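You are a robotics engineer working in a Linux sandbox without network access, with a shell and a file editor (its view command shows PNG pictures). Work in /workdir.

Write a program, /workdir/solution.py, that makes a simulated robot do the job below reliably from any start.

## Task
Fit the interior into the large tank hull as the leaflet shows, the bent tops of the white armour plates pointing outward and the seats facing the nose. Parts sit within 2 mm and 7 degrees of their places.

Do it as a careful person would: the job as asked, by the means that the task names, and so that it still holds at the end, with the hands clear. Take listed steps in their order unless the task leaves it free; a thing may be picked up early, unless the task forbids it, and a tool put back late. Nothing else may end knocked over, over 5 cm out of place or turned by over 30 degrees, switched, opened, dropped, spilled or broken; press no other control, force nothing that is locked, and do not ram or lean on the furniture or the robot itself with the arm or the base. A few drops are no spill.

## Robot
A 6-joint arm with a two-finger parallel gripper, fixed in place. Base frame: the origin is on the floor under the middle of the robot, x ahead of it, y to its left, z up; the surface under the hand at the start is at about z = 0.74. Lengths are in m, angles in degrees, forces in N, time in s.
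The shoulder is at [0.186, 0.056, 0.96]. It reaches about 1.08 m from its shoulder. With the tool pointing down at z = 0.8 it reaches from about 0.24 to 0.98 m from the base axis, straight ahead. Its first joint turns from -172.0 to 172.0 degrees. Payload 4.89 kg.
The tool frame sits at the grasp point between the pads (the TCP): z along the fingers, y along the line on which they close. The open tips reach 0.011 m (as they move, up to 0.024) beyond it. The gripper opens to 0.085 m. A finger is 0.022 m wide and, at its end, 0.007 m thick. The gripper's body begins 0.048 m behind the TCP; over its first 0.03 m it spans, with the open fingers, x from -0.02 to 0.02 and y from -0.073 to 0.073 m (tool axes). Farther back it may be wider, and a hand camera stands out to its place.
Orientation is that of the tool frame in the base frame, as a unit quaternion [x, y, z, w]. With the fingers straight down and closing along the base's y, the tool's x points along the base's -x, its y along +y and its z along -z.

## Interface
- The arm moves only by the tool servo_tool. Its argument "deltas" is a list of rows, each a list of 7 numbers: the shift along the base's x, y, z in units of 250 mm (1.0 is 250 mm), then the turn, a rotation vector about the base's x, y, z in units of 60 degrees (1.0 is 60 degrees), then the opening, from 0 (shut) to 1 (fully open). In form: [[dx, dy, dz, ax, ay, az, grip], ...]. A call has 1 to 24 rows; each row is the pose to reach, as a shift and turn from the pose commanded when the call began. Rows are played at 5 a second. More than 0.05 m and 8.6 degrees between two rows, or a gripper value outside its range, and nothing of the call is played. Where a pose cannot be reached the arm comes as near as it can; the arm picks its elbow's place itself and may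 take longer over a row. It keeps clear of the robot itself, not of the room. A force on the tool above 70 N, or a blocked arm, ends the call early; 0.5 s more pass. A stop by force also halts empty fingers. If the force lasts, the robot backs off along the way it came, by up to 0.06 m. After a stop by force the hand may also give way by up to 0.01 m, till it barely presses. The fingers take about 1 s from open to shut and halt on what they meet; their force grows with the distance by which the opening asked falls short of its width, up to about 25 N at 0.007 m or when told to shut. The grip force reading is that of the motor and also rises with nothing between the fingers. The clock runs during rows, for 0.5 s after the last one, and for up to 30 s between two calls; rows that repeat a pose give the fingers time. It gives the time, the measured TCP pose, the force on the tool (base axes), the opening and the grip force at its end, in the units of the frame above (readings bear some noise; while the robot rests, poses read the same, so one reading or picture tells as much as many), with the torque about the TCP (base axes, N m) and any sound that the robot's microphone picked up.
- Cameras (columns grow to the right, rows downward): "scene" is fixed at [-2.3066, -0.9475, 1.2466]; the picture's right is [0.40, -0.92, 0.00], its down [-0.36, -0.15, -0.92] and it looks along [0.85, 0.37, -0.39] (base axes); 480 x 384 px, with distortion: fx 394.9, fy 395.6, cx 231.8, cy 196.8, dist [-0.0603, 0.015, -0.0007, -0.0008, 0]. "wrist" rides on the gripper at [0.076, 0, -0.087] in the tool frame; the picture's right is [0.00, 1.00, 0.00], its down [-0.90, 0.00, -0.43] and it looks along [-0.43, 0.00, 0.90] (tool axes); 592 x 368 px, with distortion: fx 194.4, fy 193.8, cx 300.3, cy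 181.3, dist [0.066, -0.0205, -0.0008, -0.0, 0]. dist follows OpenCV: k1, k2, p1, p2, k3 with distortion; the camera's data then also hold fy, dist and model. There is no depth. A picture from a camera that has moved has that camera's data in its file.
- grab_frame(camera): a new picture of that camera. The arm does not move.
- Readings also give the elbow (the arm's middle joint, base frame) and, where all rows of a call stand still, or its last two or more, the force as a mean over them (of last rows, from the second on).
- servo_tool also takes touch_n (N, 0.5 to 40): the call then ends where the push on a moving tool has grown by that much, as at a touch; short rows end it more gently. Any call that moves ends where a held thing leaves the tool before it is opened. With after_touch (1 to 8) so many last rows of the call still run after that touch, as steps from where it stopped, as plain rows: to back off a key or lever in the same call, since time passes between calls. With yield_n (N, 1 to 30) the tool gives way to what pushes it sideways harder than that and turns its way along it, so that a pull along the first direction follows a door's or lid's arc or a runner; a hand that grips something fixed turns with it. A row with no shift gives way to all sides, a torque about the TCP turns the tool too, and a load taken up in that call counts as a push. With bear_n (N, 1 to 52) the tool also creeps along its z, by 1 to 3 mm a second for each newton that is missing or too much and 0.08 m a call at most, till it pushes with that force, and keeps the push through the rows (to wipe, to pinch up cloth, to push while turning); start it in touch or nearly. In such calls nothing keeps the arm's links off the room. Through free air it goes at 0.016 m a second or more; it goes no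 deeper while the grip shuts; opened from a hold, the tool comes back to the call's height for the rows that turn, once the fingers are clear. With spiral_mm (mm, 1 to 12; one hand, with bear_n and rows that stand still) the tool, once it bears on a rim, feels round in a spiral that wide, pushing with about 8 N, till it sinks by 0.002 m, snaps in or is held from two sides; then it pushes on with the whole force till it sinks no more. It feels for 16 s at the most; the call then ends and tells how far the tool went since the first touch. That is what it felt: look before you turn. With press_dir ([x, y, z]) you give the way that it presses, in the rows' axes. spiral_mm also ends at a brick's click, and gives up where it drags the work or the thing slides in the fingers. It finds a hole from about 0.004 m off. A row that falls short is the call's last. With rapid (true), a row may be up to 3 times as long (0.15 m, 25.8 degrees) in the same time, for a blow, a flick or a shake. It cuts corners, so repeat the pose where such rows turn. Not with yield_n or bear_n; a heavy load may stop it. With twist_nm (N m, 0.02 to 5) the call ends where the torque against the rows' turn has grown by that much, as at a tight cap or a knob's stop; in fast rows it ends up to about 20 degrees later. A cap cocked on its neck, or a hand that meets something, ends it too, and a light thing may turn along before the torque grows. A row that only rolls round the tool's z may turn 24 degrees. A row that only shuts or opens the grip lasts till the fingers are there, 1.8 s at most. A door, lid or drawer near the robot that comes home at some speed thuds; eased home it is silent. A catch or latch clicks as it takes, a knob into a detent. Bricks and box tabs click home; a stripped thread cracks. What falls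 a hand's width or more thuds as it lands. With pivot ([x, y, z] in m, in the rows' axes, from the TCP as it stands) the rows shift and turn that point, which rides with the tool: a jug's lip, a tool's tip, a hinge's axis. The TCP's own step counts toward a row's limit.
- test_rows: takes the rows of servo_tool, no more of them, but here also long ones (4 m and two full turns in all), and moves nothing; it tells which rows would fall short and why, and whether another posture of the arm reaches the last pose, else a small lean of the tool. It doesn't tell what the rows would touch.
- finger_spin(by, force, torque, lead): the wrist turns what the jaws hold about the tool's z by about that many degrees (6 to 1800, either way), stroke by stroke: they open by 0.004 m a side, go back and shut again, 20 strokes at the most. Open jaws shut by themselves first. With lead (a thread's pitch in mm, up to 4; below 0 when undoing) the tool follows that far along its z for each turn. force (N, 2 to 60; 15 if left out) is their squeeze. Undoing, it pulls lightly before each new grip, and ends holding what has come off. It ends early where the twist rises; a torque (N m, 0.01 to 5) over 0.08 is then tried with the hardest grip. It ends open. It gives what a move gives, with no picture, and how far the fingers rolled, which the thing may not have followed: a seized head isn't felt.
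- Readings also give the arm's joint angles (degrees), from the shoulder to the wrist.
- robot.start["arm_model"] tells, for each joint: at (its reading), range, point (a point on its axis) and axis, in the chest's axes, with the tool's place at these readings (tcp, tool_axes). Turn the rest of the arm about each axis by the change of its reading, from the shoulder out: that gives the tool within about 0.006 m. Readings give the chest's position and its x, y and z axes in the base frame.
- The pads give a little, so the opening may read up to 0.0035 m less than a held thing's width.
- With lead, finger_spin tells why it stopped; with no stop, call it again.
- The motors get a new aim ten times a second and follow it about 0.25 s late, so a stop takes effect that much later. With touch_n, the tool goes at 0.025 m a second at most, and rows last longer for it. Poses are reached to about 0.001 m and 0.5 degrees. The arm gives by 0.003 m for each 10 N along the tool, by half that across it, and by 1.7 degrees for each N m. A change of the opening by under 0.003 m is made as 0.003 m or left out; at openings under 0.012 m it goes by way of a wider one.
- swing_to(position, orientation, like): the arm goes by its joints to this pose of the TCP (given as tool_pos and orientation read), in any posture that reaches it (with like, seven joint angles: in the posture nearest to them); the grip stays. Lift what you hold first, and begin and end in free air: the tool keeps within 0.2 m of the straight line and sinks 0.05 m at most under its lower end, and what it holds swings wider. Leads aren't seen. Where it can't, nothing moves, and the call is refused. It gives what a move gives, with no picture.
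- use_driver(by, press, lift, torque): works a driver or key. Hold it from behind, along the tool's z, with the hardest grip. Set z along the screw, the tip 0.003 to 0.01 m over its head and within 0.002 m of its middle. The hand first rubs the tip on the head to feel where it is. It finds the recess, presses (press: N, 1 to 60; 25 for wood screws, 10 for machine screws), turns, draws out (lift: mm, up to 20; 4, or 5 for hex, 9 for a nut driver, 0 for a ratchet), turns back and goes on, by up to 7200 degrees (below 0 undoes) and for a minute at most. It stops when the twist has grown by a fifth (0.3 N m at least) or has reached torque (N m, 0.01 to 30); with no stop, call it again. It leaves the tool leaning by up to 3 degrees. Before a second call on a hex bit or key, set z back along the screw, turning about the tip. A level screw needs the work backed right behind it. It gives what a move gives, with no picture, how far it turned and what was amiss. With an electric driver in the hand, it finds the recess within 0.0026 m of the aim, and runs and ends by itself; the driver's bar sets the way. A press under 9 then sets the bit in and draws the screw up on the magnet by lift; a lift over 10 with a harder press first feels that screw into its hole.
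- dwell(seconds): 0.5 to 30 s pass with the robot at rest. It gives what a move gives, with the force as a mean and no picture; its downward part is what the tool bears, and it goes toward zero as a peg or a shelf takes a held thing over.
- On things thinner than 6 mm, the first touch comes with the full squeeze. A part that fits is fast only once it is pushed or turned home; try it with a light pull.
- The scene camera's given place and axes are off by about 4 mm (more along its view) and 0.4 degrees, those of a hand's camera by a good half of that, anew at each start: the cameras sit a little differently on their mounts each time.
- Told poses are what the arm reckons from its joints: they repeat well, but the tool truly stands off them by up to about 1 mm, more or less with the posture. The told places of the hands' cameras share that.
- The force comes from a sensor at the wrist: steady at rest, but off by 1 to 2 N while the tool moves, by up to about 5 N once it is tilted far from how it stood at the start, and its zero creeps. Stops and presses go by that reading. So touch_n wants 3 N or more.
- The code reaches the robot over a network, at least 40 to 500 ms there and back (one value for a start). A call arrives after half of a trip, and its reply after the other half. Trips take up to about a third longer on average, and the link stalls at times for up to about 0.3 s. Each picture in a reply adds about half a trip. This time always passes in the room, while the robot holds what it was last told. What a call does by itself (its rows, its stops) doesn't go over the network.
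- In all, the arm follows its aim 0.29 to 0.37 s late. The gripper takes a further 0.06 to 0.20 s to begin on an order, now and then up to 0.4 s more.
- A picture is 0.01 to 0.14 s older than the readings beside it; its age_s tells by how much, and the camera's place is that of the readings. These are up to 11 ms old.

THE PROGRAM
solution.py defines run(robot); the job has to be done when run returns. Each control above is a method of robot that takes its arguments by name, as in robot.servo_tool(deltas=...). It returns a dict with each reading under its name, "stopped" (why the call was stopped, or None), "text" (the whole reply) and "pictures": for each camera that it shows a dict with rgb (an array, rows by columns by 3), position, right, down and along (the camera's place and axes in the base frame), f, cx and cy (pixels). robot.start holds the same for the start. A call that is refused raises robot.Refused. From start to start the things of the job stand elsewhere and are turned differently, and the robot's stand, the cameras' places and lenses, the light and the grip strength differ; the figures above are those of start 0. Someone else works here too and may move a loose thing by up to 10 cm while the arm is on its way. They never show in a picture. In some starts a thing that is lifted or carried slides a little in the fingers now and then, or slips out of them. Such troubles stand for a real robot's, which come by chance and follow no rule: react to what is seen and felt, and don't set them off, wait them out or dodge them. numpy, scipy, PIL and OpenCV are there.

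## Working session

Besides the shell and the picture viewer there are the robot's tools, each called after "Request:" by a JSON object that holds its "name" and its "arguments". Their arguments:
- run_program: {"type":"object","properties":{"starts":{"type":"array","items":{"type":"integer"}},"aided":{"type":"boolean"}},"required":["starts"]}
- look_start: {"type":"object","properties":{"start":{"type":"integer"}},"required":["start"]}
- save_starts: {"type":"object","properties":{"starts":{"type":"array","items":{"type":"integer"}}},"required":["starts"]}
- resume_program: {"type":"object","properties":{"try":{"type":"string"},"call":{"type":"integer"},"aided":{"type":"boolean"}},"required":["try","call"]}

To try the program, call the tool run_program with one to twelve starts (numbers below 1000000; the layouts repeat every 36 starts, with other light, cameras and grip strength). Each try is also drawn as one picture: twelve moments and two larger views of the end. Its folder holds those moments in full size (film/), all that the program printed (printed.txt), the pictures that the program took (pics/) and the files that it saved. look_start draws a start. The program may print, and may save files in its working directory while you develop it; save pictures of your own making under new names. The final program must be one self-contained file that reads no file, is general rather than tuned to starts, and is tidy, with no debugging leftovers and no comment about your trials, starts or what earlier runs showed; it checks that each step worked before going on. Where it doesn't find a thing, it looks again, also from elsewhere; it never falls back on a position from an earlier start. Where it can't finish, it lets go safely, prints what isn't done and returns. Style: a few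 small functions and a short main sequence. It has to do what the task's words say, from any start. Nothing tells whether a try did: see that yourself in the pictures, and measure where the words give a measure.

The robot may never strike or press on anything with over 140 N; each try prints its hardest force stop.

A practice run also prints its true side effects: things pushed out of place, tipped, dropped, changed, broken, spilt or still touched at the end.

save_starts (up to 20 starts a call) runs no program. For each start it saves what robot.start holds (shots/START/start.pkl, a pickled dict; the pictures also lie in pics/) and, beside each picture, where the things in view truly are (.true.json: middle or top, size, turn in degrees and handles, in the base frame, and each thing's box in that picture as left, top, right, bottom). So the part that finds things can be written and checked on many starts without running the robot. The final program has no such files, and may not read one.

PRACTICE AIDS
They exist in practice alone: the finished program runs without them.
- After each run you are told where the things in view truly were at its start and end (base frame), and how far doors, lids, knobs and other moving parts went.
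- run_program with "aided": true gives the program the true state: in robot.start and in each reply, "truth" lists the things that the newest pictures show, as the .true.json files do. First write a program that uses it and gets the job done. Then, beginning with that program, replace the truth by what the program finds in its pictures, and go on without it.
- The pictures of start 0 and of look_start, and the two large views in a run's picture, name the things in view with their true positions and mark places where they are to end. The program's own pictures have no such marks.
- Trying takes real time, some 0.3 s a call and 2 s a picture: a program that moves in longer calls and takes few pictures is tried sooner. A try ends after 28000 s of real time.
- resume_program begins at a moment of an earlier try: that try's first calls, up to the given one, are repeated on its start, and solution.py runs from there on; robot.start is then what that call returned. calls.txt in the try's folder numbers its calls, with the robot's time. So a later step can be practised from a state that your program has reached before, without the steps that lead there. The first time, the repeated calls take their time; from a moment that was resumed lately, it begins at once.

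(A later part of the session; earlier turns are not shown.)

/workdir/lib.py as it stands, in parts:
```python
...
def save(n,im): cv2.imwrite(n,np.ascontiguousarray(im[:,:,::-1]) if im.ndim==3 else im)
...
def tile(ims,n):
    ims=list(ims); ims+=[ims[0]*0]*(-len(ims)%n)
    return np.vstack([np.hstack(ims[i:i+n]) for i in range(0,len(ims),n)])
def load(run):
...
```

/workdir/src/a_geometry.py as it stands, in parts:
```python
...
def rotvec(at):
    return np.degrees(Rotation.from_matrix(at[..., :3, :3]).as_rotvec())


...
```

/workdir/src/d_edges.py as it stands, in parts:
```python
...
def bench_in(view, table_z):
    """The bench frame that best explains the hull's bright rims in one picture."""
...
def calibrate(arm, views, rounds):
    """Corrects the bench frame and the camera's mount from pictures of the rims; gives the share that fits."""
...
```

```bash
cd /workdir && cat src/c_arm.py src/d_edges.py && cat dev.py rec.py m_survey.py lib.py
```

```text
# ---------------------------------------------------------------- the arm and its camera

SHOULDER, UPPER_ARM, FOREARM, SIDESTEP, WRIST_LINK, TOOL_LENGTH = np.array([60, 0, 960]), 425, 392, 134, 100, 242


def posture(tool):
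    """For tool poses in the base frame: wrist joints, their axis, roll angle, and whether the arm gets there."""
    along = tool[..., :3, 2]
    centre = tool[..., :3, 3] - TOOL_LENGTH * along - SHOULDER
    distance = np.maximum(norm(centre[..., :2], axis=-1), SIDESTEP)
    swing = np.arctan2(centre[..., 1], centre[..., 0]) - np.arcsin(SIDESTEP / distance)
    out = np.stack([np.cos(swing), np.sin(swing), 0 * swing], -1)
    side = np.cross(Z, out)
    link = unit(np.cross(side, along))
    wrist = centre + WRIST_LINK * link
    forward, stretch = (wrist * out).sum(-1), np.hypot((wrist * out).sum(-1), wrist[..., 2])
    roll = np.degrees(np.arctan2((link * tool[..., :3, 1]).sum(-1), (link * tool[..., :3, 0]).sum(-1)))
    good = ((stretch < UPPER_ARM + FOREARM - 8) & (stretch > 230) & (forward > 120)
            & (np.abs(angle(side, along) - 90) < 68) & (np.abs(roll) < 168))
    return centre + SHOULDER, wrist + SHOULDER, link, roll, good


def between(start, end, share):
    """Tool poses in the base frame on a straight line, rolling the way that the last joint allows."""
    rolls = posture(np.array([start, end]))[3]
    lean = unit(np.cross(start[:3, 2], end[:3, 2])) * angle(start[:3, 2], end[:3, 2])
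    path = pose(start[:3, 3] + np.outer(share, end[:3, 3] - start[:3, 3]), np.outer(share, lean))
    path[:, :3, :3] = path[:, :3, :3] @ start[:3, :3]
    return path @ pose(turn=np.outer(posture(path)[3] - rolls[0] - share * (rolls[1] - rolls[0]), Z))


class Arm:
    def __init__(self, robot):
        self.robot, self.bench, self.eye_error, self.grip = robot, np.eye(4), np.eye(4), 85
        self.note(robot.start)

    def note(self, reply):
        self.told = pose(1000 * np.array(reply['tool_pos']), Rotation.from_quat(reply['orientation']).as_rotvec(True))
        self.opening, self.force = 1000 * reply['opening'], np.array(reply['force'])
        return not reply['stopped']

    @property
    def at(self):
        return inv(self.bench) @ self.told

    def reaches(self, tool):
        return posture(self.bench @ tool)[4]

    def play(self, path, **options):
        """Sends base-frame poses as rows; false if the arm was stopped."""
        for first in range(0, len(path), 24):
            rows = path[first:first + 24]
            deltas = np.c_[(rows[:, :3, 3] - self.told[:3, 3]) / 250, rotvec(rows @ inv(self.told)) / 60,
                           np.full(len(rows), np.clip(self.grip / 85, 0, 1))]
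            if not self.note(self.robot.servo_tool(deltas=deltas.tolist(), **options)):
                return False
        return True

    def move(self, *goals, step=45, turn_step=8., **options):
        """Goes through the goals in straight lines, slowing down at each."""
        path, start = [], self.told
        for goal in goals:
            end = self.bench @ goal
            fine = between(start, end, np.linspace(0, 1, 21))
            size = 20 * max(norm(np.diff(fine[:, :3, 3], axis=0), axis=1).max() / step,
                            norm(rotvec(fine[1:] @ inv(fine[:-1])), axis=1).max() / turn_step)
            strides = np.r_[.5, np.ones(int(np.ceil(max(size - .9, 0)))), .4]
            path, start = path + list(between(start, end, strides.cumsum() / strides.sum())), end
        return self.play(np.array(path), **options)

    def picture(self):
        view = View(self, self.robot.grab_frame(camera='wrist')['pictures']['wrist'])
        self.told = view.told @ inv(MOUNT)
        return view


@lru_cache(None)
def straightening(f, fy, cx, cy, dist, size):
    lens = np.array([[f, 0, cx], [0, fy, cy], [0, 0, 1]])
    fine = np.array([[2 * f, 0, 2 * cx + .5], [0, 2 * f, 2 * cy + .5], [0, 0, 1]])
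    return cv2.initUndistortRectifyMap(lens, np.array(dist), None, fine, (2 * size[1], 2 * size[0]), cv2.CV_32FC1)


class View:
    """A wrist picture, freed of distortion and enlarged twice for finding edges."""

    def __init__(self, arm, picture):
        self.arm, self.opening = arm, arm.opening
        self.f, self.centre = picture['f'], np.array([picture['cx'], picture['cy']])
        self.size = np.array(picture['rgb'].shape[1::-1])
        maps = straightening(self.f, picture['fy'], *self.centre, tuple(picture['dist']), picture['rgb'].shape)
        self.fine = cv2.remap(picture['rgb'], *maps, cv2.INTER_CUBIC, borderMode=cv2.BORDER_REPLICATE)
        axes = np.array([picture[name] for name in ('right', 'down', 'along')]).T
        self.told = pose(1000 * np.array(picture['position']), Rotation.from_matrix(axes).as_rotvec(True))

    @property
    def at(self):
        return inv(self.arm.bench) @ self.told @ self.arm.eye_error

    @property
    def hand(self):
        return Body(hand_shape(round(self.opening)), inv(self.arm.bench) @ self.told @ inv(MOUNT))

    def flatten(self, local):
        return local[..., :2] / np.maximum(local[..., 2:], 1) * self.f + self.centre

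    def pixels(self, points):
        return self.flatten(apply(inv(self.at), points))

    def inside(self, pixels, border=3):
        return ((pixels > border) & (pixels < self.size - 1 - border)).all(-1)

    def behind_hand(self, pixels):
        rays = np.dstack([(pixels - self.centre) / self.f, np.ones(pixels.shape[:2])]) @ self.at[:3, :3].T
        return np.isfinite(cast(self.at[:3, 3], rays.reshape(-1, 3), [self.hand])[0]).reshape(pixels.shape[:2])

    def sees(self, points, bodies):
        eye = self.at[:3, 3]
        reach = cast(eye, points - eye, [*bodies, self.hand])[0]
        return self.inside(self.pixels(points)) & ((1 - reach) * norm(points - eye, axis=1) < .5)

    def colours(self, pixels):
        spots = (2 * pixels + .5).astype(np.float32)
        return cv2.remap(self.fine, spots[..., 0], spots[..., 1], cv2.INTER_LINEAR).astype(np.float32)


# ---------------------------------------------------------------- fitting models to the edges in pictures

def edge_marks(view, body, others, reach, slide=0):
    """Points on the body's visible edges, their normals in the picture, the pixels where they show,
    and which were found. With slide, all are first shifted together by up to that many pixels."""
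    points, along, left, right, paint = body.shape.outline(2)
    sight = apply(inv(body.at), view.at[None, :3, 3]) - points
    facing = (sight * left).sum(1) > 0, (sight * right).sum(1) > 0
    keep = (facing[0] ^ facing[1]) | (facing[0] & ((left * right).sum(1) < .65))
    rim = paint == RIM
    keep &= ~rim | (left[:, 2] + right[:, 2] > .5)
    keep[keep] = view.sees(apply(body.at, points[keep]), [body, *others])
    points, along, rim, outward = points[keep], along[keep], rim[keep], (left + right - np.outer(rim, Z))[keep]
    if not len(points):
        return points, points[:, :2], points[:, :2], rim
    start, ahead, beside = (view.pixels(apply(body.at, points + d)) for d in (0, along, outward))
    normal = unit(ahead - start) @ [[0, 1], [-1, 0]]
    normal *= np.sign((normal * (beside - start)).sum(1) + 1e-9)[:, None]

    def contrast(spots):
        change = view.colours(spots - .5 * normal[:, None]) - view.colours(spots + .5 * normal[:, None])
        return np.where(rim[:, None], change.mean(2), norm(change, axis=2) / 1.7)

    if slide:
        shifts = np.argwhere(np.ones((4 * slide + 1,) * 2)) / 2 - slide
        start = start + shifts[np.clip(contrast(start[:, None] + shifts), -25, 25).sum(0).argmax()]
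    offsets = np.arange(-reach - .25, reach + .26, .25)
    spots = start[:, None] + offsets[:, None] * normal[:, None]
    sideways = .7 * normal[:, None, ::-1] * (1, -1)
    strength = sum(contrast(spots + k * sideways) for k in (-1, 0, 1)) / 3
    before, here, after = strength[:, :-2], strength[:, 1:-1], strength[:, 2:]
    merit = np.where((here >= before) & (here > after) & (here > 4), here * np.exp(-(offsets[1:-1] / reach) ** 2), 0)
    best = np.arange(len(points)), merit.argmax(1)
    bend = np.minimum(before[best] - 2 * here[best] + after[best], -1e-6)
    offset = offsets[1:-1][best[1]] + .125 * np.clip((before[best] - after[best]) / bend, -1, 1)
    return points, normal, start + offset[:, None] * normal, merit[best] > 0


def solve(misses, freedom, scale):
    """The small change, of about the size of freedom, that makes the misses least; stray ones count little."""
    freedom = np.asarray(freedom, float)
    base = misses(0 * freedom)
    slopes = np.array([(misses(d) - base) * 100 for d in np.diag(freedom / 100)]).T
    change = 0 * freedom
    for _ in range(8):
        weights = 1 / (1 + ((base + slopes @ change) / scale) ** 2)
        change = -np.linalg.solve(slopes.T * weights @ slopes + np.eye(len(freedom)), slopes.T @ (weights * base))
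    return change * freedom


def misses(pixels, marks):
    _, normal, seen, found = marks
    return ((pixels - seen) * normal).sum(1)[found]


# ---------------------------------------------------------------- finding the hull

def bench_in(view, table_z):
    """The bench frame that best explains the hull's bright rims in one picture."""
    cell, count = 2., 560
    spots = (np.stack(np.meshgrid(np.arange(count), np.arange(count)), -1) - count / 2) * cell + view.at[:2, 3]
    points = np.dstack([spots, np.full((count, count), table_z + 44)])
    pixels = view.pixels(points)
    light = np.log(view.colours(pixels).mean(2) + 20)
    detail = np.clip(light - cv2.GaussianBlur(light, (0, 0), 2), -.2, .2) * (view.inside(pixels) & ~view.behind_hand(pixels))
    best = 0, np.eye(4)
    for turn in np.arange(0, 360, 1.5):
        pattern = np.zeros((180, 180), np.float32)
        for rim in RIMS.solids:
            (a, b), (c, d) = rim.lo[:2] + 1.3, rim.hi[:2] - 1.3
            corners = apply(pose(turn=turn * Z), np.array([(a, b, 0), (c, b, 0), (c, d, 0), (a, d, 0)]))
            cv2.polylines(pattern, [np.int32(16 * (corners[:, :2] / cell + 90))], True, 1, 1, cv2.LINE_8, 4)
        pattern = cv2.GaussianBlur(pattern, (0, 0), .7) - cv2.GaussianBlur(pattern, (0, 0), 2)
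        _, score, _, (i, j) = cv2.minMaxLoc(cv2.matchTemplate(detail, pattern / norm(pattern), cv2.TM_CCORR))
        if score > best[0]:
            best = score, pose((*spots[j + 90, i + 90], table_z + 8), turn * Z)
    return best[1]


def calibrate(arm, views, rounds):
    """Corrects the bench frame and the camera's mount from pictures of the rims; gives the share that fits."""
    for reach, slide in rounds:
        marks = [edge_marks(view, Body(RIMS), [Body(HULL)], reach, slide) for view in views]

        def changed(x):
            return arm.bench @ pose(x[:3], x[3] * Z), arm.eye_error @ pose(x[4:7], x[7:])

        def off(x):
            bench, eye_error = changed(x)
            return np.concatenate([misses(view.flatten(apply(inv(view.told @ eye_error) @ bench, m[0])), m)
                                   for view, m in zip(views, marks)])

        mount = 1 if len(views) > 2 else 1e-3
        change = solve(off, [5, 5, 5, 2] + [mount] * 3 + [mount / 10] * 3, reach / 3)
        fitting = (np.abs(off(change)) < .6).sum() / max(sum(len(m[0]) for m in marks), 1)
        arm.bench, arm.eye_error = changed(change)
    return fitting


def upright(place, heading, lean=0, side=0):
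    """The tool pointing down, its camera toward the heading; lean tips the camera's side down."""
    zero = 0 * np.asarray(heading + lean + side, float)[..., None]
    turns = [pose(turn=zero + np.multiply.outer(a, axis)) for a, axis in ((heading, Z), (lean, Y), (side, X))]
    return pose(place) @ turns[0] @ turns[1] @ turns[2] @ DOWN


def find_hull(arm, table_z=740):
    """Sets the bench frame. Each picture tells where to look next; if that fails, the camera looks round."""
    view = View(arm, arm.robot.start['pictures']['wrist'])
    guess, ahead = bench_in(view, table_z)[:3, 3], arm.told[:3, 3]
    for swing in (None, None, 0, None, 40, None, -40, None, 80, None, -80, None):
        middle = guess if swing is None else apply(pose(turn=swing * Z), ahead[None] * 1.3)[0]
        facing = np.degrees(np.arctan2(middle[1], middle[0]))
        arm.bench, distance = np.eye(4), np.clip(norm(middle[:2]), 450, 800)
        arm.move(pose(turn=facing * Z) @ upright((distance + 20, 0, table_z + 270), 180))
        view = arm.picture()
        arm.bench = bench_in(view, table_z)
        guess = arm.bench[:3, 3]
        if norm(guess[:2] - middle[:2]) < 150 and calibrate(arm, [view], [(2, 3), (1.5, 0), (1, 0)]) > .55:
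            return
    raise Trouble('the hull was not found')


def study_hull(arm):
    """Looks at the rims from four sides, which tells how the camera really sits on the hand."""
    views = []
    for place, heading, lean in (((0, 30, 130), -90, 15), ((-20, 0, 125), 180, -15),
                                 ((20, -50, 130), 105, 15), ((10, 0, 125), 0, -15)):
        tools = upright(place, heading + np.array([0, 15, -15, 30, -30, 45, -45]), lean)
        if arm.reaches(tools).any():
            arm.move(tools[arm.reaches(tools).argmax()])
            views.append(arm.picture())
    if calibrate(arm, views, [(2, 7), (2, 3), (1.5, 0), (1, 0), (1, 0)]) < .5:
        raise Trouble('the hull does not look as expected')
    return views
import glob,sys,os
def build(tail,out='solution.py',upto='z'):
    s=''.join(open(f).read() for f in sorted(glob.glob('/workdir/src/[a-y]_*.py')) if os.path.basename(f)[0]<=upto)
    open(out,'w').write(s+''.join(open(t).read() for t in tail))
if __name__=='__main__': build(sys.argv[1:])


import pickle, time


class Recorder:
    def __init__(self, robot):
        self.robot, self.start, self.Refused, self.log = robot, robot.start, robot.Refused, [('start', {}, robot.start, time.time())]

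    def __getattr__(self, name):
        def call(**kw):
            t = time.time()
            reply = getattr(self.robot, name)(**kw)
            self.log.append((name, kw, reply, time.time() - t))
            return reply
        return call

    def save(self, **extra):
        pickle.dump((self.log, extra), open('log.pkl', 'wb'))


def run(robot):
    robot = Recorder(robot)
    arm = Arm(robot)
    try:
        find_hull(arm)
        study_hull(arm)
        print(arm.bench[:3, 3].round(1), rotvec(arm.bench).round(2), arm.eye_error[:3, 3].round(2), rotvec(arm.eye_error).round(2))
        stations = [(x, -190, -90) for x in (0, -200, -400)] + [(x, 90, 90) for x in (-400, -200, 0, 200, 400)] + [(x, -190, -90) for x in (400, 200)]
        for x, y, heading in stations:
            options = [(abs(h) + abs(l) + back, h, l, back) for h in range(-90, 91, 15) for l in (0, -10, 10, -20) for back in (0, 30, 60, 90, 120, 150)]
            for _, h, l, back in sorted(options):
                tool = upright((0, 0, 0), heading + h, l)
                eye = np.array([x, y, 250.]) + back * unit(inv(arm.bench)[:3, 3] * (1, 1, 0) - (x, y, 0))
                tool[:3, 3] = eye - (tool @ MOUNT)[:3, 3]
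                if arm.reaches(tool):
                    break
            ok = arm.move(tool)
            arm.picture()
            print(x, y, h, l, back, ok, (arm.at[:3, 3] - tool[:3, 3]).round(2), rotvec(arm.at @ inv(tool)).round(2))
    finally:
        robot.save(bench=arm.bench, eye=arm.eye_error)
import glob,pickle,json,time,sys,os
for _f in sorted(glob.glob('/workdir/src/[a-y]_*.py')): exec(compile(open(_f).read(),_f,'exec'))
np.set_printoptions(precision=2,suppress=True,linewidth=170)
def save(n,im): cv2.imwrite(n,np.ascontiguousarray(im[:,:,::-1]) if im.ndim==3 else im)
class Fake:
    def __init__(s,start): s.start=start
def overlay(view,bodies,others=(),half=50,zoom=4,centre=None,gain=1.0,col=(0,255,0)):
    c=view.pixels((bodies[0].middle if centre is None else np.array(centre,float))[None])[0]
    n=int(2*half*zoom); g=(np.arange(n)+.5)/zoom-half
    px=np.stack(np.meshgrid(g+c[0],g+c[1]),-1); sp=(2*px+.5).astype(np.float32)
    im=cv2.remap(view.fine,sp[...,0],sp[...,1],cv2.INTER_CUBIC); im=(255*(im/255.)**(1/gain)).astype(np.uint8)
    for b in bodies:
        P,D,A,B,_=b.shape.outline(1.5); eye=apply(inv(b.at),view.at[None,:3,3])[0]
        fa=((eye-P)*A).sum(1)>0; fb=((eye-P)*B).sum(1)>0
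        k=(fa^fb)|((fa|fb)&((A*B).sum(1)<.65)); Pw=apply(b.at,P[k]); Pw=Pw[view.sees(Pw,[*bodies,*others])]
        for q in (view.pixels(Pw)-c+half)*zoom-.5:
            if abs(q).max()<1e4: cv2.circle(im,tuple(np.round(q*16).astype(int).tolist()),10,col,-1,cv2.LINE_AA,4)
    return im
def tile(ims,n):
    ims=list(ims); ims+=[ims[0]*0]*(-len(ims)%n)
    return np.vstack([np.hstack(ims[i:i+n]) for i in range(0,len(ims),n)])
def load(run):
    log,extra=pickle.load(open('runs/%s/log.pkl'%run,'rb'))
    arm=Arm(Fake(log[0][2])); views=[]
    for n,(name,kw,r,t) in enumerate(log[1:]):
        if name=='grab_frame':
            v=View(arm,r['pictures']['wrist']); v.reading=arm.told; v.truth=r.get('truth'); v.call=n+1; views.append(v)
        elif 'tool_pos' in r: arm.note(r)
    arm.bench=extra.get('bench',np.eye(4)); arm.eye_error=extra.get('eye',np.eye(4))
    return arm,views,log,extra
```

```bash
cd /workdir && cat t2.py t3.py util.py && ls v | head -80 && ls runs/006_start0 runs/007_start1 && cat shots/0/pics/*wrist.true.json | head -60
```

```text
from util import *
import sys
L=pickle.load(open('runs/006_start0/log.pkl','rb'))
PIC=[l['pictures']['wrist'] for l in L]
def zoom(p,c,size=0.06,n=430,gain=1.0):
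    c=np.array(c); d=c-p['position']; d/=np.linalg.norm(d)
    ex=np.cross(d,Z); 
    if np.linalg.norm(ex)<0.1: ex=np.array(p['right'])-d*(d@p['right'])
    ex/=np.linalg.norm(ex); ey=np.cross(d,ex)
    im=rect(p,c-size*(ex+ey),ex,ey,2*size+1e-9,2*size+1e-9,2*size/n)
    return np.clip(255*(im/255.)**(1/gain),0,255).astype(np.uint8)
def best(c,k):
    o=[]
    for i,p in enumerate(PIC):
        uv=proj(p,c); dd=(np.array(c)-p['position'])
        if dd@p['along']>0.03 and 30<uv[0]<560 and 20<uv[1]<200: o.append((dd@p['along'],i))
    return [i for _,i in sorted(o)[:k]]
def sheet(items,k=4):
    return np.vstack([np.hstack([zoom(PIC[i],c,s,gain=g) for i in (best(c,k)*k)[:k]]) for c,s,g in items])
if __name__=='__main__':
    g=(0.598,-0.11,0.774); e=(0.622,-0.215,0.778)
    a=np.hstack([zoom(PIC[i],g,0.06,gain=1.5) for i in (12,13,14,15)])
    b=np.hstack([zoom(PIC[i],e,0.06,gain=1.5) for i in (16,17,18,19)])
    c=np.hstack([zoom(PIC[i],e,0.06,gain=1.5) for i in (12,13,20,21)])
    d=np.hstack([zoom(PIC[i],g,0.06,gain=1.5) for i in (16,17,18,19)])
    save('v/a.png',np.vstack([a,d,b,c]))
from t2 import *
H=np.array([0.445,-0.516,0.748]); HX=-U; HY=V
def W(p): p=np.asarray(p,float)/1000; return H+p[...,0,None]*HX+p[...,1,None]*HY+p[...,2,None]*Z
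def ortho(p,x0,x1,y0,y1,z,s=0.2):
    return rect(p,W([x0,y1,z]),HX,-HY,(x1-x0)/1000+1e-9,(y1-y0)/1000+1e-9,s/1000)
def ticks(im,x0,x1,y0,y1,s,step=10):
    im=im.copy()
    for x in range(int(np.ceil(x0/step))*step,int(x1),step):
        c=int((x-x0)/s); cv2.line(im,(c,0),(c,12),(255,255,0),1); cv2.putText(im,str(x),(c-12,24),0,0.38,(255,255,0),1)
    for y in range(int(np.ceil(y0/step))*step,int(y1),step):
        c=int((y1-y)/s); cv2.line(im,(0,c),(12,c),(255,255,0),1); cv2.putText(im,str(y),(13,c+4),0,0.38,(255,255,0),1)
    return im
if __name__=='__main__':
    from scipy.ndimage import gaussian_filter as gf
    for z in range(14,34,2):
        o=[ortho(PIC[i],-100,60,-50,50,z,0.5).astype(float).mean(2) for i in (0,7,3,4)]
        o=[a-gf(a,6) for a in o]
        print(z,[round(np.corrcoef(o[a].ravel(),o[b].ravel())[0,1],2) for a,b in((0,1),(2,3),(1,3))])
    save('v/a.png',np.vstack([ticks(ortho(PIC[i],-170,170,-65,65,22),-170,170,-65,65,0.2) for i in (7,4)]))
x0=np.load('cal0.npy')
def cam(i,x=x0):
    p=dict(PIC[i]); Rt=Rc(p).T
    R=Rc(p); p['position']=p['position']+Rt@x[:3]/1000
    dR=Rot.from_rotvec(Rt@x[3:6]/200).as_matrix(); R=R@dR.T
    p['right'],p['down'],p['along']=R; p['position']=p['position']-HY*x[6]/1000; return p
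def mosaic(x0,x1,y0,y1,z,s,idx=range(52)):
    xs=x0+(np.arange(int((x1-x0)/s+1e-6))+.5)*s; ys=y1-(np.arange(int((y1-y0)/s+1e-6))+.5)*s
    G=W(np.stack(np.broadcast_arrays(xs[None],ys[:,None],float(z)),-1)); best=np.full(G.shape[:2],1e9); out=np.zeros(G.shape,np.uint8)
    for i in idx:
        p=cam(i); uv=proj(p,G); d=G-p['position']; c=np.hypot(d[...,0],d[...,1])/-d[...,2]
        c[(uv[...,0]<2)|(uv[...,0]>589)|(uv[...,1]<2)|(uv[...,1]>205)|(c>2)|(d@p['along']<0.05)]=1e10
        m=c<best; out[m]=ortho(p,x0,x1,y0,y1,z,s)[m]; best[m]=c[m]
    return out
import json, pickle, numpy as np, cv2
from scipy.spatial.transform import Rotation as Rot
def loadpic(path):
    d=json.load(open(path[:-4]+'.json'))
    d={k:(np.array(v) if isinstance(v,list) else v) for k,v in d.items()}
    d['rgb']=cv2.imread(path)[:,:,::-1].copy()
    return d
def K(p): return np.array([[p['f'],0,p['cx']],[0,p['fy'],p['cy']],[0,0,1.]])
def Rc(p):
    M=np.array([p['right'],p['down'],p['along']],float)
    U,_,V=np.linalg.svd(M); return U@V
def proj(p,X):
    X=np.asarray(X,float); c=(X-p['position'])@Rc(p).T
    x=c[...,0]/c[...,2]; y=c[...,1]/c[...,2]; k1,k2,p1,p2,k3=p['dist']
    r2=x*x+y*y; g=1+r2*(k1+r2*(k2+r2*k3))
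    xd=x*g+2*p1*x*y+p2*(r2+2*x*x); yd=y*g+p1*(r2+2*y*y)+2*p2*x*y
    return np.stack([xd*p['f']+p['cx'],yd*p['fy']+p['cy']],-1)
def ray(p,uv):
    uv=np.asarray(uv,float).reshape(-1,1,2)
    n=cv2.undistortPointsIter(uv,K(p),np.array(p['dist'],float),None,None,(3,50,1e-9)).reshape(-1,2)
    d=np.c_[n,np.ones(len(n))]@Rc(p); return d/np.linalg.norm(d,axis=1)[:,None]
def onz(p,uv,z):
    d=ray(p,uv); return p['position']+d*((z-p['position'][2])/d[:,2])[:,None]
def tri(obs):
    A=np.zeros((3,3)); b=np.zeros(3)
    for p,uv in obs:
        d=ray(p,uv)[0]; M=np.eye(3)-np.outer(d,d); A+=M; b+=M@p['position']
    return np.linalg.solve(A,b)
def rect(p,o,ex,ey,w,h,s,interp=cv2.INTER_CUBIC):
    xs=(np.arange(int(w/s))+.5)*s; ys=(np.arange(int(h/s))+.5)*s
    X=np.asarray(o)+xs[None,:,None]*np.asarray(ex)+ys[:,None,None]*np.asarray(ey)
    uv=proj(p,X).astype(np.float32)
    c=(X-p['position'])@Rc(p).T
    uv[(c[...,2]<=0)|(np.hypot(c[...,0],c[...,1])>1.9*c[...,2])]=-10
    return cv2.remap(p['rgb'],uv[...,0],uv[...,1],interp)
def save(n,im): cv2.imwrite(n,np.ascontiguousarray(im[:,:,::-1]) if im.ndim==3 else im)
U=np.array([1,1,0])/2**.5; V=np.array([1,-1,0])/2**.5; Z=np.array([0,0,1.])
a.png
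b.png
scene_0.png
scene_12.png
scene_18.png
scene_6.png
wrist_0.png
wrist_12.png
wrist_18.png
wrist_6.png
runs/006_start0:
calls.txt
film
film.png
log.pkl
pics
printed.txt
solution.py

runs/007_start1:
calls.txt
film
film.png
log.pkl
pics
printed.txt
solution.py
{"time_s": 0.0, "things": [{"name": "model gearbox", "centre": [0.598, -0.11, 0.774], "size": [0.034, 0.092, 0.052], "yaw": 137.0, "tilt": 0, "foot_top_z": [0.748, 0.8]}, {"name": "model engine", "centre": [0.622, -0.215, 0.778], "size": [0.08, 0.046, 0.061], "yaw": 18.0, "tilt": 0, "foot_top_z": [0.748, 0.809], "box": [337, 222, 362, 260]}, {"name": "round air cleaner", "centre": [0.209, -0.574, 0.754], "size": [0.034, 0.034, 0.013], "yaw": -161.0, "tilt": 0, "foot_top_z": [0.748, 0.761], "box": [134, 19, 161, 47]}, {"name": "fan bulkhead", "centre": [0.636, -0.361, 0.775], "size": [0.009, 0.112, 0.054], "yaw": -135.0, "tilt": 0, "foot_top_z": [0.748, 0.802], "box": [272, 227, 306, 266]}, {"name": "engine bulkhead", "centre": [0.29, -0.707, 0.775], "size": [0.004, 0.112, 0.054], "yaw": -135.0, "tilt": 0, "foot_top_z": [0.748, 0.802], "box": [44, 60, 100, 118]}, {"name": "model radiator", "centre": [0.697, -0.294, 0.776], "size": [0.076, 0.01, 0.056], "yaw": -135.0, "tilt": 0, "foot_top_z": [0.748, 0.803], "box": [304, 249, 328, 280]}, {"name": "floor locker", "centre": [0.256, -0.876, 0.756], "size": [0.022, 0.056, 0.021], "yaw": 82.0, "tilt": 11, "foot_top_z": [0.74, 0.772], "box": [-17, 50, 6, 89]}, {"name": "crew seat", "centre": [0.058, -0.764, 0.762], "size": [0.026, 0.026, 0.044], "yaw": 178.0, "tilt": 0, "foot_top_z": [0.74, 0.784]}, {"name": "long inner armour plate", "centre": [0.467, -0.269, 0.776], "size": [0.052, 0.013, 0.056], "yaw": 45.0, "tilt": 4, "foot_top_z": [0.747, 0.804], "box": [318, 175, 343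, 200]}, {"name": "medium inner armour plate", "centre": [0.185, -0.499, 0.754], "size": [0.04, 0.013, 0.056], "yaw": 104.0, "tilt": 90, "foot_top_z": [0.748, 0.761], "box": [171, -13, 213, 42]}, {"name": "short inner armour plate", "centre": [0.514, -0.269, 0.754], "size": [0.03, 0.013, 0.056], "yaw": 153.0, "tilt": 90, "foot_top_z": [0.748, 0.761], "box": [314, 187, 342, 209]}, {"name": "model radiator", "centre": [0.735, -0.332, 0.776], "size": [0.076, 0.01, 0.056], "yaw": -135.0, "tilt": 0, "foot_top_z": [0.748, 0.803], "box": [288, 260, 312, 290]}, {"name": "floor locker", "centre": [0.172, -0.877, 0.75], "size": [0.022, 0.056, 0.021], "yaw": 58.0, "tilt": 0, "foot_top_z": [0.74, 0.761]}, {"name": "crew seat", "centre": [0.235, -0.725, 0.77], "size": [0.026, 0.026, 0.044], "yaw": 176.0, "tilt": 0, "foot_top_z": [0.748, 0.792], "box": [28, 41, 73, 63]}, {"name": "long inner armour plate", "centre": [0.314, -0.441, 0.776], "size": [0.052, 0.013, 0.056], "yaw": -135.0, "tilt": 4, "foot_top_z": [0.747, 0.804], "box": [217, 91, 255, 124]}, {"name": "medium inner armour plate", "centre": [0.633, -0.413, 0.751], "size": [0.04, 0.013, 0.056], "yaw": 148.0, "tilt": 78, "foot_top_z": [0.739, 0.763], "box": [266, 234, 283, 247]}]}
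```

View /workdir/start0/pics/000_wrist.png

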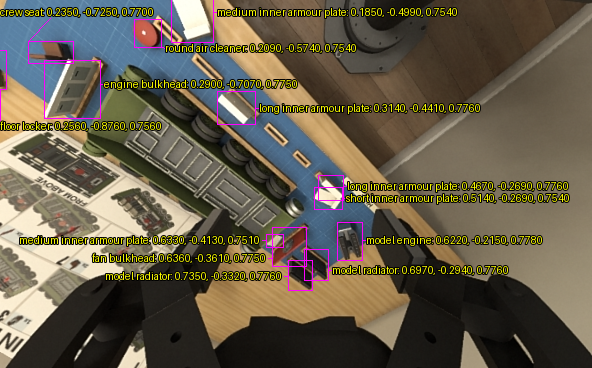

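```bash
cd /workdir && cat > t.py <<'E'
from lib import *
arm,views,log,extra=load('007_start13')
print(len(views))
ims=[cv2.resize(v.fine,(592,368),interpolation=cv2.INTER_AREA) for v in views]
save('v/a.png',tile(ims[:15],3))
E
python3 t.py
```

```text
15
```

View /workdir/v/a.png

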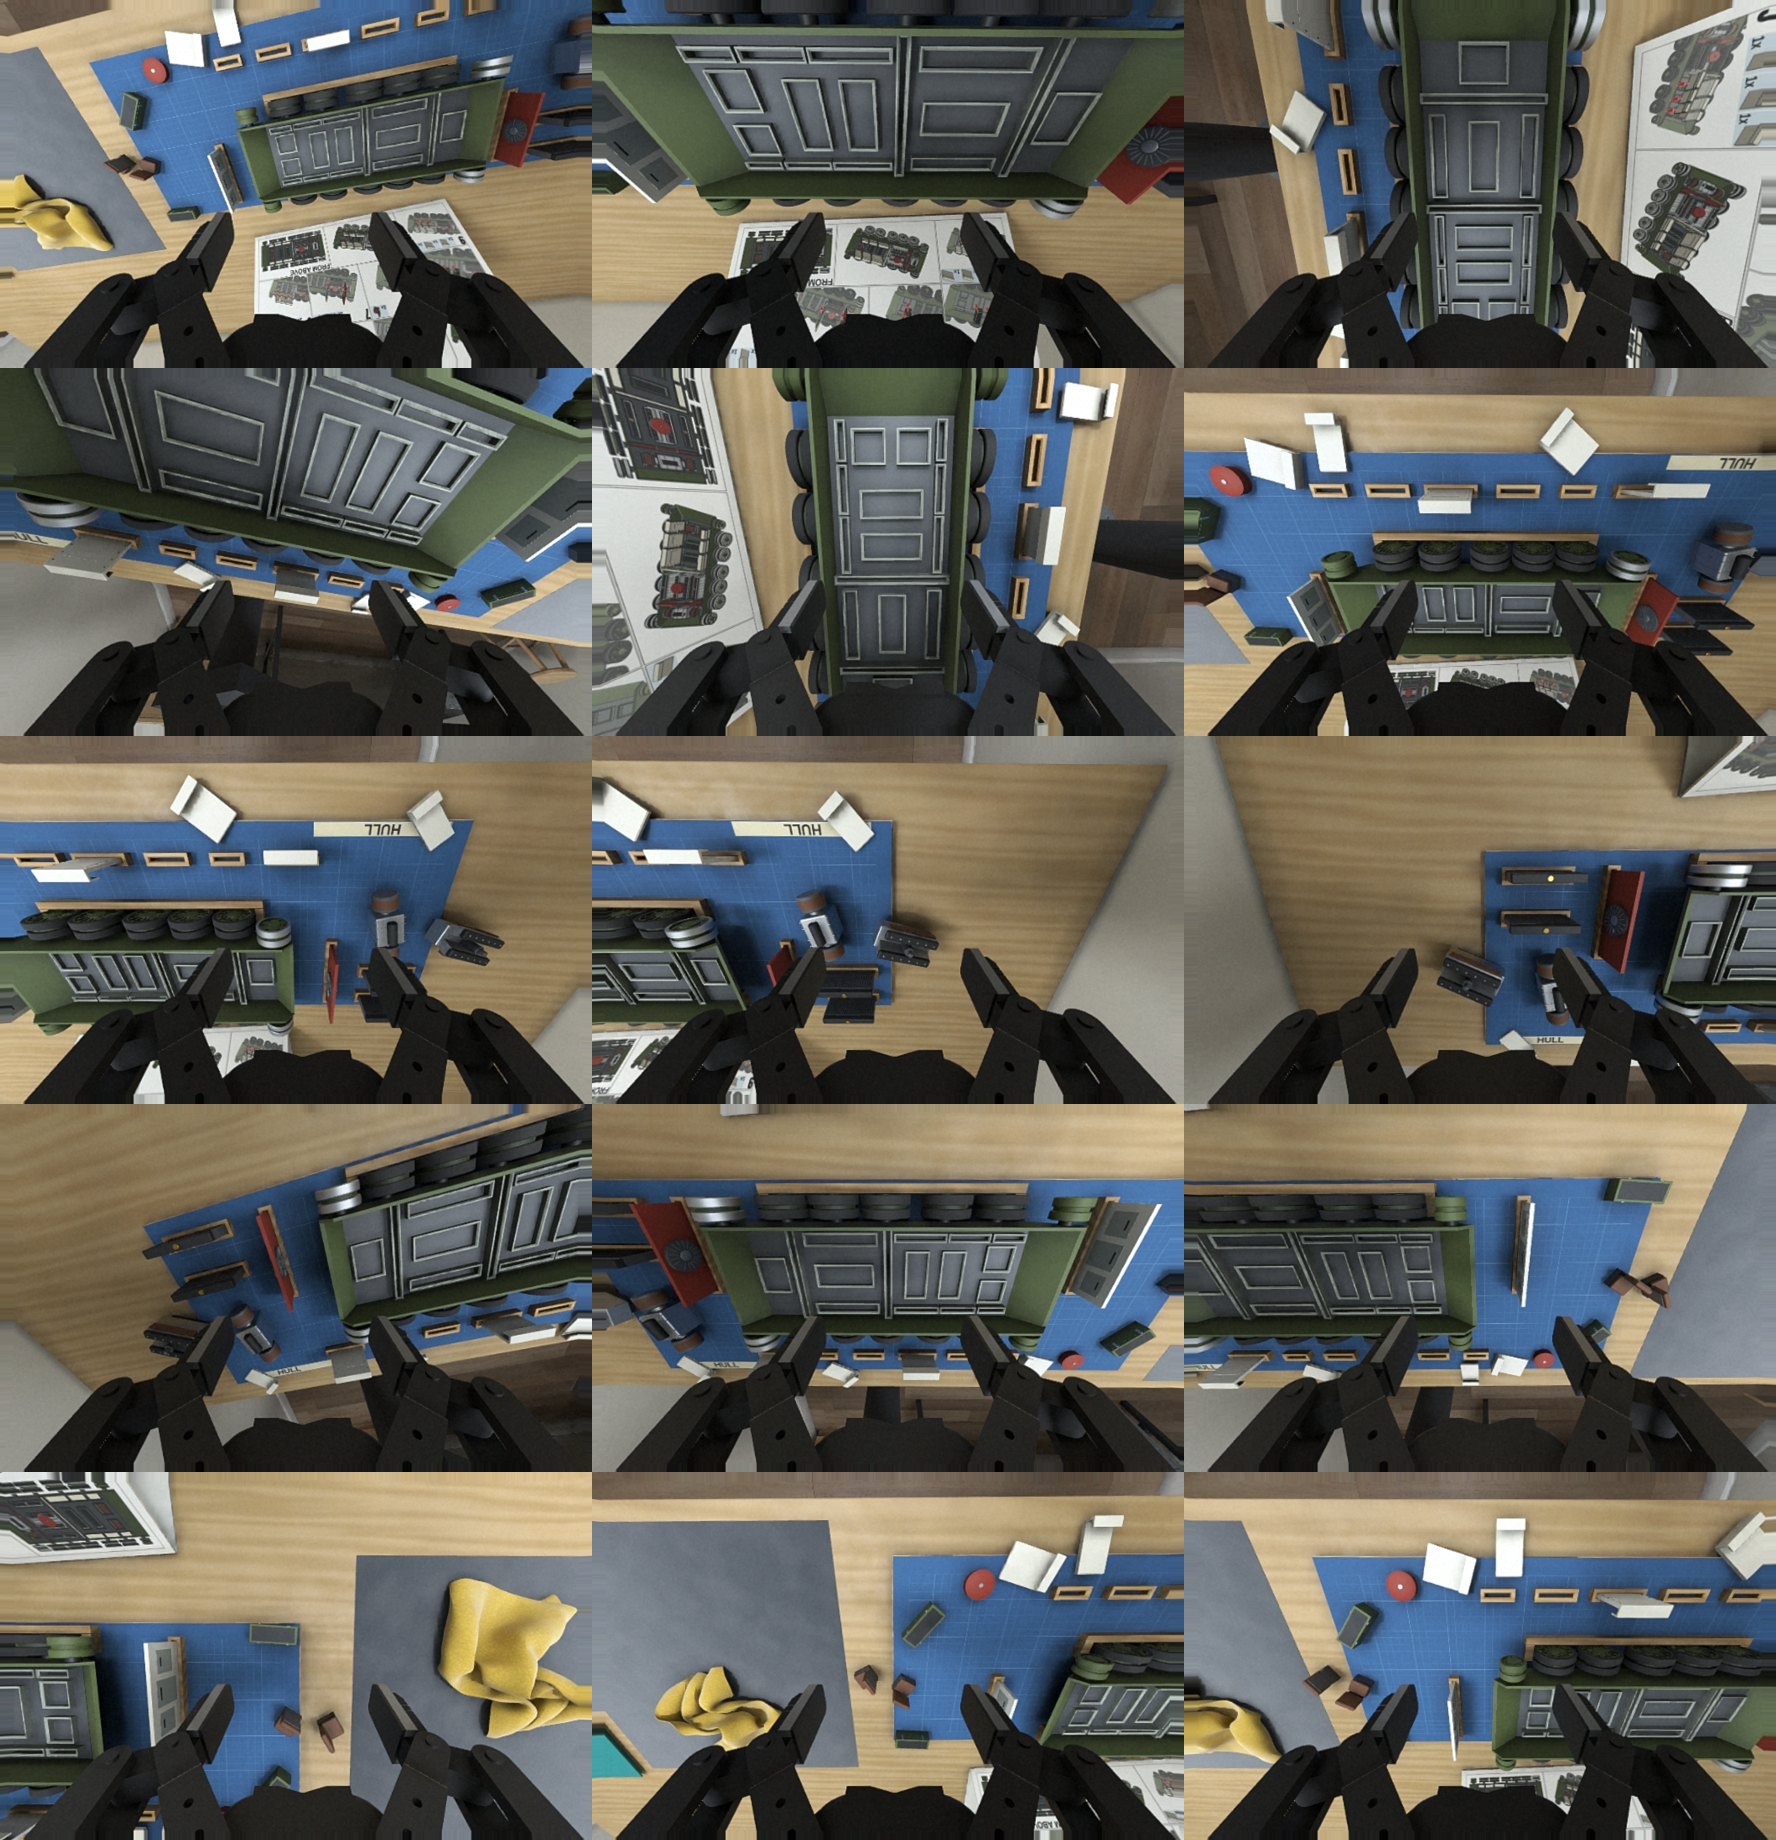

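```bash
cd /workdir && cat > t.py <<'E'
from lib import *
for run in ('007_start1','007_start13','007_start15'):
    arm,views,log,extra=load(run)
    print(run,len(views),[ (n,l[0]) for n,l in enumerate(log) if l[0]=='grab_frame'][:8])
    arm.eye_error=np.eye(4)
    for v in views[:3]:
        arm.bench=np.eye(4)
        b=bench_in(v,740); arm.bench=b
        print(b[:3,3],rotvec(b),end=' -> ')
        f=calibrate(arm,[v],[(2, 3), (1.5, 0), (1, 0)])
        print(arm.bench[:3,3],rotvec(arm.bench),f)
E
python3 t.py; cat runs/007_start1/printed.txt | head -3
```

```text
007_start1 15 [(2, 'grab_frame'), (4, 'grab_frame'), (6, 'grab_frame'), (8, 'grab_frame'), (11, 'grab_frame'), (13, 'grab_frame'), (15, 'grab_frame'), (17, 'grab_frame')]
[ 410.3 -624.5  748. ] [  -0.   -0. -135.] -> [ 412.04 -624.92  741.52] [  -0.     -0.   -135.19] 0.9849921011058452
[ 413.6 -622.   748. ] [  -0.   -0. -135.] -> [ 412.69 -624.26  749.23] [  -0.     -0.   -135.12] 0.3630573248407643
[ 406.8 -624.7  748. ] [  -0.   -0. -135.] -> [ 406.65 -622.96  748.37] [  -0.     -0.   -135.15] 0.38347260909935005
007_start13 15 [(2, 'grab_frame'), (4, 'grab_frame'), (6, 'grab_frame'), (8, 'grab_frame'), (11, 'grab_frame'), (13, 'grab_frame'), (15, 'grab_frame'), (17, 'grab_frame')]
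[ 549.5 -622.   748. ] [  -0.   -0. -135.] -> [ 550.43 -621.84  746.11] [  -0.     -0.   -134.89] 0.9656549520766773
[ 550.7 -621.4  748. ] [  -0.   -0. -135.] -> [ 551.1  -621.88  746.29] [  -0.     -0.   -134.92] 0.9665605095541401
[ 550.8 -622.9  748. ] [  -0.   -0. -135.] -> [ 551.68 -622.34  746.46] [  -0.    -0.  -134.9] 0.9546263345195729
007_start15 15 [(2, 'grab_frame'), (4, 'grab_frame'), (6, 'grab_frame'), (8, 'grab_frame'), (11, 'grab_frame'), (13, 'grab_frame'), (15, 'grab_frame'), (17, 'grab_frame')]
[ 372.  -517.1  748. ] [  -0.   -0. -135.] -> [ 373.03 -516.38  743.14] [  -0.     -0.   -135.35] 0.9083728278041074
[ 375.1 -514.   748. ] [  -0.   -0. -135.] -> [ 374.22 -516.59  750.8 ] [  -0.     -0.   -135.37] 0.3335987261146497
[ 373.9 -514.7  748. ] [  -0.    -0.  -136.5] -> [ 373.99 -515.41  742.7 ] [  -0.     -0.   -135.34] 0.911504424778761
[ 411.5 -623.6  742.5] [  -0.     -0.   -135.93] [-0.15 -1.6  -1.75] [-0.05 -0.49  0.57]
0 -190 0 0 0 True [-0.37  0.48 -0.19] [-0.11  0.27  0.09]
-200 -190 0 0 0 True [ 0.02 -0.2   0.06] [-0.15 -0.03  0.09]
```

```bash
cd /workdir && cat > t.py <<'E'
from lib import *
for s in range(36):
    T=[]
    for f in glob.glob('shots/%d/pics/*.true.json'%s): T+=json.load(open(f))['things']
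    st=pickle.load(open('shots/%d/start.pkl'%s,'rb'))
    b=[(t['name'][:8],t['centre'],t['yaw'],t['foot_top_z'][0]) for t in T if 'bulkhead' in t['name']][:2]
    print(s,b,st['chest position'],np.array(st['chest axes']).round(3)[0], st['tool_pos'])
E
python3 t.py; python3 - <<'E'
import pickle
st=pickle.load(open('/workdir/shots/1/start.pkl','rb'))
print(st.keys()); print(st['text']); print(st['arm_model'])
E
```

```text
0 [('fan bulk', [0.636, -0.361, 0.775], -135.0, 0.748), ('engine b', [0.29, -0.707, 0.775], -135.0, 0.748)] [-0.0, -0.0002, 0.96] [1. 0. 0.] [0.3532, -0.3301, 1.0618]
1 [('fan bulk', [0.601, -0.467, 0.775], -135.0, 0.748), ('engine b', [0.255, -0.813, 0.775], -135.0, 0.748)] [0.0, -0.0, 0.96] [1. 0. 0.] [0.0317, -0.5591, 1.0475]
2 [('fan bulk', [0.636, -0.29, 0.775], -135.0, 0.748), ('engine b', [0.29, -0.636, 0.775], -135.0, 0.748)] [0.0001, 0.0, 0.9599] [ 1. -0.  0.] [0.4381, -0.2522, 1.1148]
3 [('fan bulk', [0.707, -0.361, 0.775], -135.0, 0.748), ('engine b', [0.361, -0.707, 0.775], -135.0, 0.748)] [0.0, 0.0, 0.9598] [1. 0. 0.] [0.6179, -0.0559, 1.0124]
4 [('fan bulk', [0.707, -0.431, 0.775], -135.0, 0.748), ('engine b', [0.36, -0.778, 0.775], -135.0, 0.748)] [0.0001, 0.0, 0.9601] [ 1. -0.  0.] [0.5486, -0.2139, 1.0787]
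5 [('fan bulk', [0.566, -0.502, 0.775], -135.0, 0.748), ('engine b', [0.219, -0.849, 0.775], -135.0, 0.748)] [-0.0002, -0.0, 0.9601] [1. 0. 0.] [0.114, -0.4316, 1.0927]
6 [('fan bulk', [0.672, -0.396, 0.775], -135.0, 0.748), ('engine b', [0.325, -0.742, 0.775], -135.0, 0.748)] [-0.0001, 0.0001, 0.9599] [1. 0. 0.] [0.2067, -0.5618, 1.0995]
7 [('fan bulk', [0.636, -0.431, 0.775], -135.0, 0.748), ('engine b', [0.29, -0.778, 0.775], -135.0, 0.748)] [0.0002, 0.0001, 0.96] [ 1. -0.  0.] [0.3694, -0.2273, 1.091]
8 [('fan bulk', [0.601, -0.396, 0.775], -135.0, 0.748), ('engine b', [0.254, -0.743, 0.775], -135.0, 0.748)] [-0.0001, 0.0, 0.96] [ 1. -0.  0.] [-0.0865, -0.7707, 1.0343]
9 [('fan bulk', [0.672, -0.396, 0.775], -135.0, 0.748), ('engine b', [0.325, -0.743, 0.775], -135.0, 0.748)] [-0.0, -0.0001, 0.9599] [ 1. -0.  0.] [0.4895, -0.2113, 1.1114]
10 [('fan bulk', [0.636, -0.361, 0.775], -135.0, 0.748), ('engine b', [0.29, -0.707, 0.775], -135.0, 0.748)] [-0.0, -0.0, 0.9599] [1. 0. 0.] [0.298, -0.4969, 1.0825]
11 [('fan bulk', [0.672, -0.396, 0.775], -135.0, 0.748), ('engine b', [0.325, -0.742, 0.775], -135.0, 0.748)] [-0.0, -0.0, 0.9599] [1. 0. 0.] [0.128, -0.5435, 1.1007]
12 [('fan bulk', [0.601, -0.396, 0.775], -135.0, 0.748), ('engine b', [0.255, -0.742, 0.775], -135.0, 0.748)] [-0.0, -0.0, 0.96] [1. 0. 0.] [0.3019, -0.5224, 1.0415]
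13 [('fan bulk', [0.742, -0.467, 0.775], -135.0, 0.748), ('engine b', [0.396, -0.813, 0.775], -135.0, 0.748)] [-0.0, 0.0, 0.96] [1. 0. 0.] [0.2163, -0.5974, 1.0912]
14 [('fan bulk', [0.742, -0.396, 0.775], -135.0, 0.748), ('engine b', [0.396, -0.742, 0.775], -135.0, 0.748)] [-0.0002, -0.0001, 0.9599] [1. 0. 0.] [0.0981, -0.4512, 1.0694]
15 [('fan bulk', [0.566, -0.361, 0.775], -135.0, 0.748), ('engine b', [0.219, -0.707, 0.775], -135.0, 0.748)] [0.0002, 0.0001, 0.96] [1. 0. 0.] [0.3444, -0.4073, 1.0169]
16 [('fan bulk', [0.566, -0.431, 0.775], -135.0, 0.748), ('engine b', [0.219, -0.778, 0.775], -135.0, 0.748)] [0.0002, 0.0002, 0.9601] [1. 0. 0.] [0.4282, -0.3946, 1.1111]
17 [('fan bulk', [0.707, -0.361, 0.775], -135.0, 0.748), ('engine b', [0.36, -0.707, 0.775], -135.0, 0.748)] [-0.0002, -0.0001, 0.9599] [ 1. -0.  0.] [0.5446, -0.1814, 1.0203]
18 [('engine b', [0.36, -0.778, 0.775], -135.0, 0.748), ('engine b', [0.36, -0.778, 0.775], -135.0, 0.748)] [0.0001, 0.0001, 0.9599] [ 1. -0.  0.] [-0.0125, -0.5607, 1.1037]
19 [('fan bulk', [0.672, -0.325, 0.775], -135.0, 0.748), ('engine b', [0.325, -0.672, 0.775], -135.0, 0.748)] [-0.0, 0.0, 0.96] [1. 0. 0.] [0.124, -0.5917, 1.0298]
20 [('fan bulk', [0.601, -0.396, 0.775], -135.0, 0.748), ('engine b', [0.255, -0.742, 0.775], -135.0, 0.748)] [0.0001, 0.0, 0.96] [1. 0. 0.] [0.0399, -0.4806, 1.0444]
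21 [('fan bulk', [0.672, -0.467, 0.775], -135.0, 0.748), ('engine b', [0.325, -0.813, 0.775], -135.0, 0.748)] [-0.0001, -0.0001, 0.9602] [1. 0. 0.] [0.3919, -0.4267, 1.0421]
22 [('fan bulk', [0.601, -0.537, 0.775], -135.0, 0.748), ('engine b', [0.255, -0.884, 0.775], -135.0, 0.748)] [-0.0001, 0.0001, 0.9601] [1. 0. 0.] [0.1191, -0.4828, 1.0918]
23 [('fan bulk', [0.601, -0.325, 0.775], -135.0, 0.748), ('engine b', [0.255, -0.672, 0.775], -135.0, 0.748)] [-0.0, -0.0001, 0.9601] [1. 0. 0.] [0.051, -0.5796, 1.0831]
24 [('fan bulk', [0.566, -0.431, 0.775], -135.0, 0.748), ('engine b', [0.219, -0.778, 0.775], -135.0, 0.748)] [0.0, 0.0001, 0.96] [1. 0. 0.] [0.1289, -0.4439, 1.1009]
25 [('fan bulk', [0.672, -0.325, 0.775], -135.0, 0.748), ('engine b', [0.325, -0.672, 0.775], -135.0, 0.748)] [-0.0, 0.0002, 0.96] [1. 0. 0.] [0.3335, -0.4001, 1.0667]
26 [('fan bulk', [0.707, -0.431, 0.775], -135.0, 0.748), ('engine b', [0.36, -0.778, 0.775], -135.0, 0.748)] [-0.0001, 0.0003, 0.96] [ 1. -0.  0.] [0.5108, -0.1645, 1.0745]
27 [('fan bulk', [0.672, -0.467, 0.775], -135.0, 0.748), ('engine b', [0.325, -0.813, 0.775], -135.0, 0.748)] [-0.0, 0.0, 0.9601] [ 1. -0.  0.] [0.401, -0.4777, 1.1069]
28 [('fan bulk', [0.636, -0.361, 0.775], -135.0, 0.748), ('engine b', [0.29, -0.707, 0.775], -135.0, 0.748)] [-0.0001, 0.0, 0.9599] [1. 0. 0.] [0.3305, -0.4937, 1.0328]
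29 [('fan bulk', [0.601, -0.467, 0.775], -135.0, 0.748), ('engine b', [0.255, -0.813, 0.775], -135.0, 0.748)] [-0.0, -0.0001, 0.96] [1. 0. 0.] [0.3825, -0.2132, 1.0492]
30 [('fan bulk', [0.707, -0.431, 0.775], -135.0, 0.748), ('engine b', [0.361, -0.778, 0.775], -135.0, 0.748)] [0.0001, 0.0001, 0.96] [1. 0. 0.] [0.3735, -0.3083, 1.0952]
31 [('fan bulk', [0.707, -0.361, 0.775], -135.0, 0.748), ('engine b', [0.361, -0.707, 0.775], -135.0, 0.748)] [-0.0001, 0.0001, 0.9599] [1. 0. 0.] [0.3671, -0.3808, 1.0272]
32 [('fan bulk', [0.672, -0.396, 0.775], -135.0, 0.748), ('engine b', [0.325, -0.742, 0.775], -135.0, 0.748)] [-0.0001, 0.0001, 0.9601] [1. 0. 0.] [0.4063, -0.4032, 1.0429]
33 [('fan bulk', [0.601, -0.396, 0.775], -135.0, 0.748), ('engine b', [0.255, -0.742, 0.775], -135.0, 0.748)] [0.0, -0.0001, 0.9601] [1. 0. 0.] [0.1945, -0.5177, 1.0333]
34 [('fan bulk', [0.601, -0.537, 0.775], -135.0, 0.748), ('engine b', [0.255, -0.884, 0.775], -135.0, 0.748)] [0.0001, 0.0002, 0.96] [1. 0. 0.] [0.4488, -0.2611, 1.0637]
35 [('fan bulk', [0.707, -0.431, 0.775], -135.0, 0.748), ('engine b', [0.36, -0.778, 0.775], -135.0, 0.748)] [-0.0, -0.0001, 0.96] [ 1. -0.  0.] [0.5969, -0.1873, 1.0585]
dict_keys(['stopped', 'text', 'time_s', 'tool_pos', 'orientation', 'force', 'torque', 'opening', 'grip_force', 'joint angles', 'elbow', 'chest position', 'chest axes', 'pictures', 'arm_model'])
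time_s: 0.0
tool_pos: [0.0317, -0.5591, 1.0475]
orientation: [0.0, 1.0, 0.001, 0.0]
force: [0.0, 0.0, 0.0]
torque: [0.0, 0.0, 0.0]
opening: 0.085
grip_force: 0.2
joint angles: [-106.8, 8.5, 0.0, 94.9, 103.3, 90.0, -106.7]
elbow: [0.049, -0.0621, 1.3801]
chest position: [0.0, -0.0, 0.96]
chest axes: [[1.0, 0.0, 0.0], [0.0, 1.0, 0.0], [0.0, 0.0, 1.0]]
{'at': [-106.75, 8.46, 0.0, 94.95, 103.34, 90.01, -106.73], 'range': [[-170.0, 170.0], [-95.0, 112.0], [0.0, 0.0], [2.0, 164.0], [-66.0, 273.0], [-170.0, 170.0], [-175.0, 175.0]], 'point': [[0.06, 0.0, 0.0], [0.1921, -0.0398, 0.0], [0.1921, -0.0398, 0.0], [0.0487, -0.0619, 0.4204], [-0.0612, -0.427, 0.3295], [0.0604, -0.4636, 0.3295], [0.0316, -0.5593, 0.2294]], 'axis': [[0.0, 0.0, 1.0], [0.9576, -0.2883, 0.0], [0.0, 0.0, 0.0], [0.9576, -0.2883, 0.0], [-0.9576, 0.2883, 0.0], [0.2883, 0.9576, 0.0012], [0.0001, 0.0012, -1.0]], 'slides': [False, False, False, False, False, False, False], 'tcp': [0.0316, -0.5591, 0.0873], 'tool_axes': [[-1.0, 0.0005, -0.0001], [0.0005, 1.0, 0.0012], [0.0001, 0.0012, -1.0]]}
```

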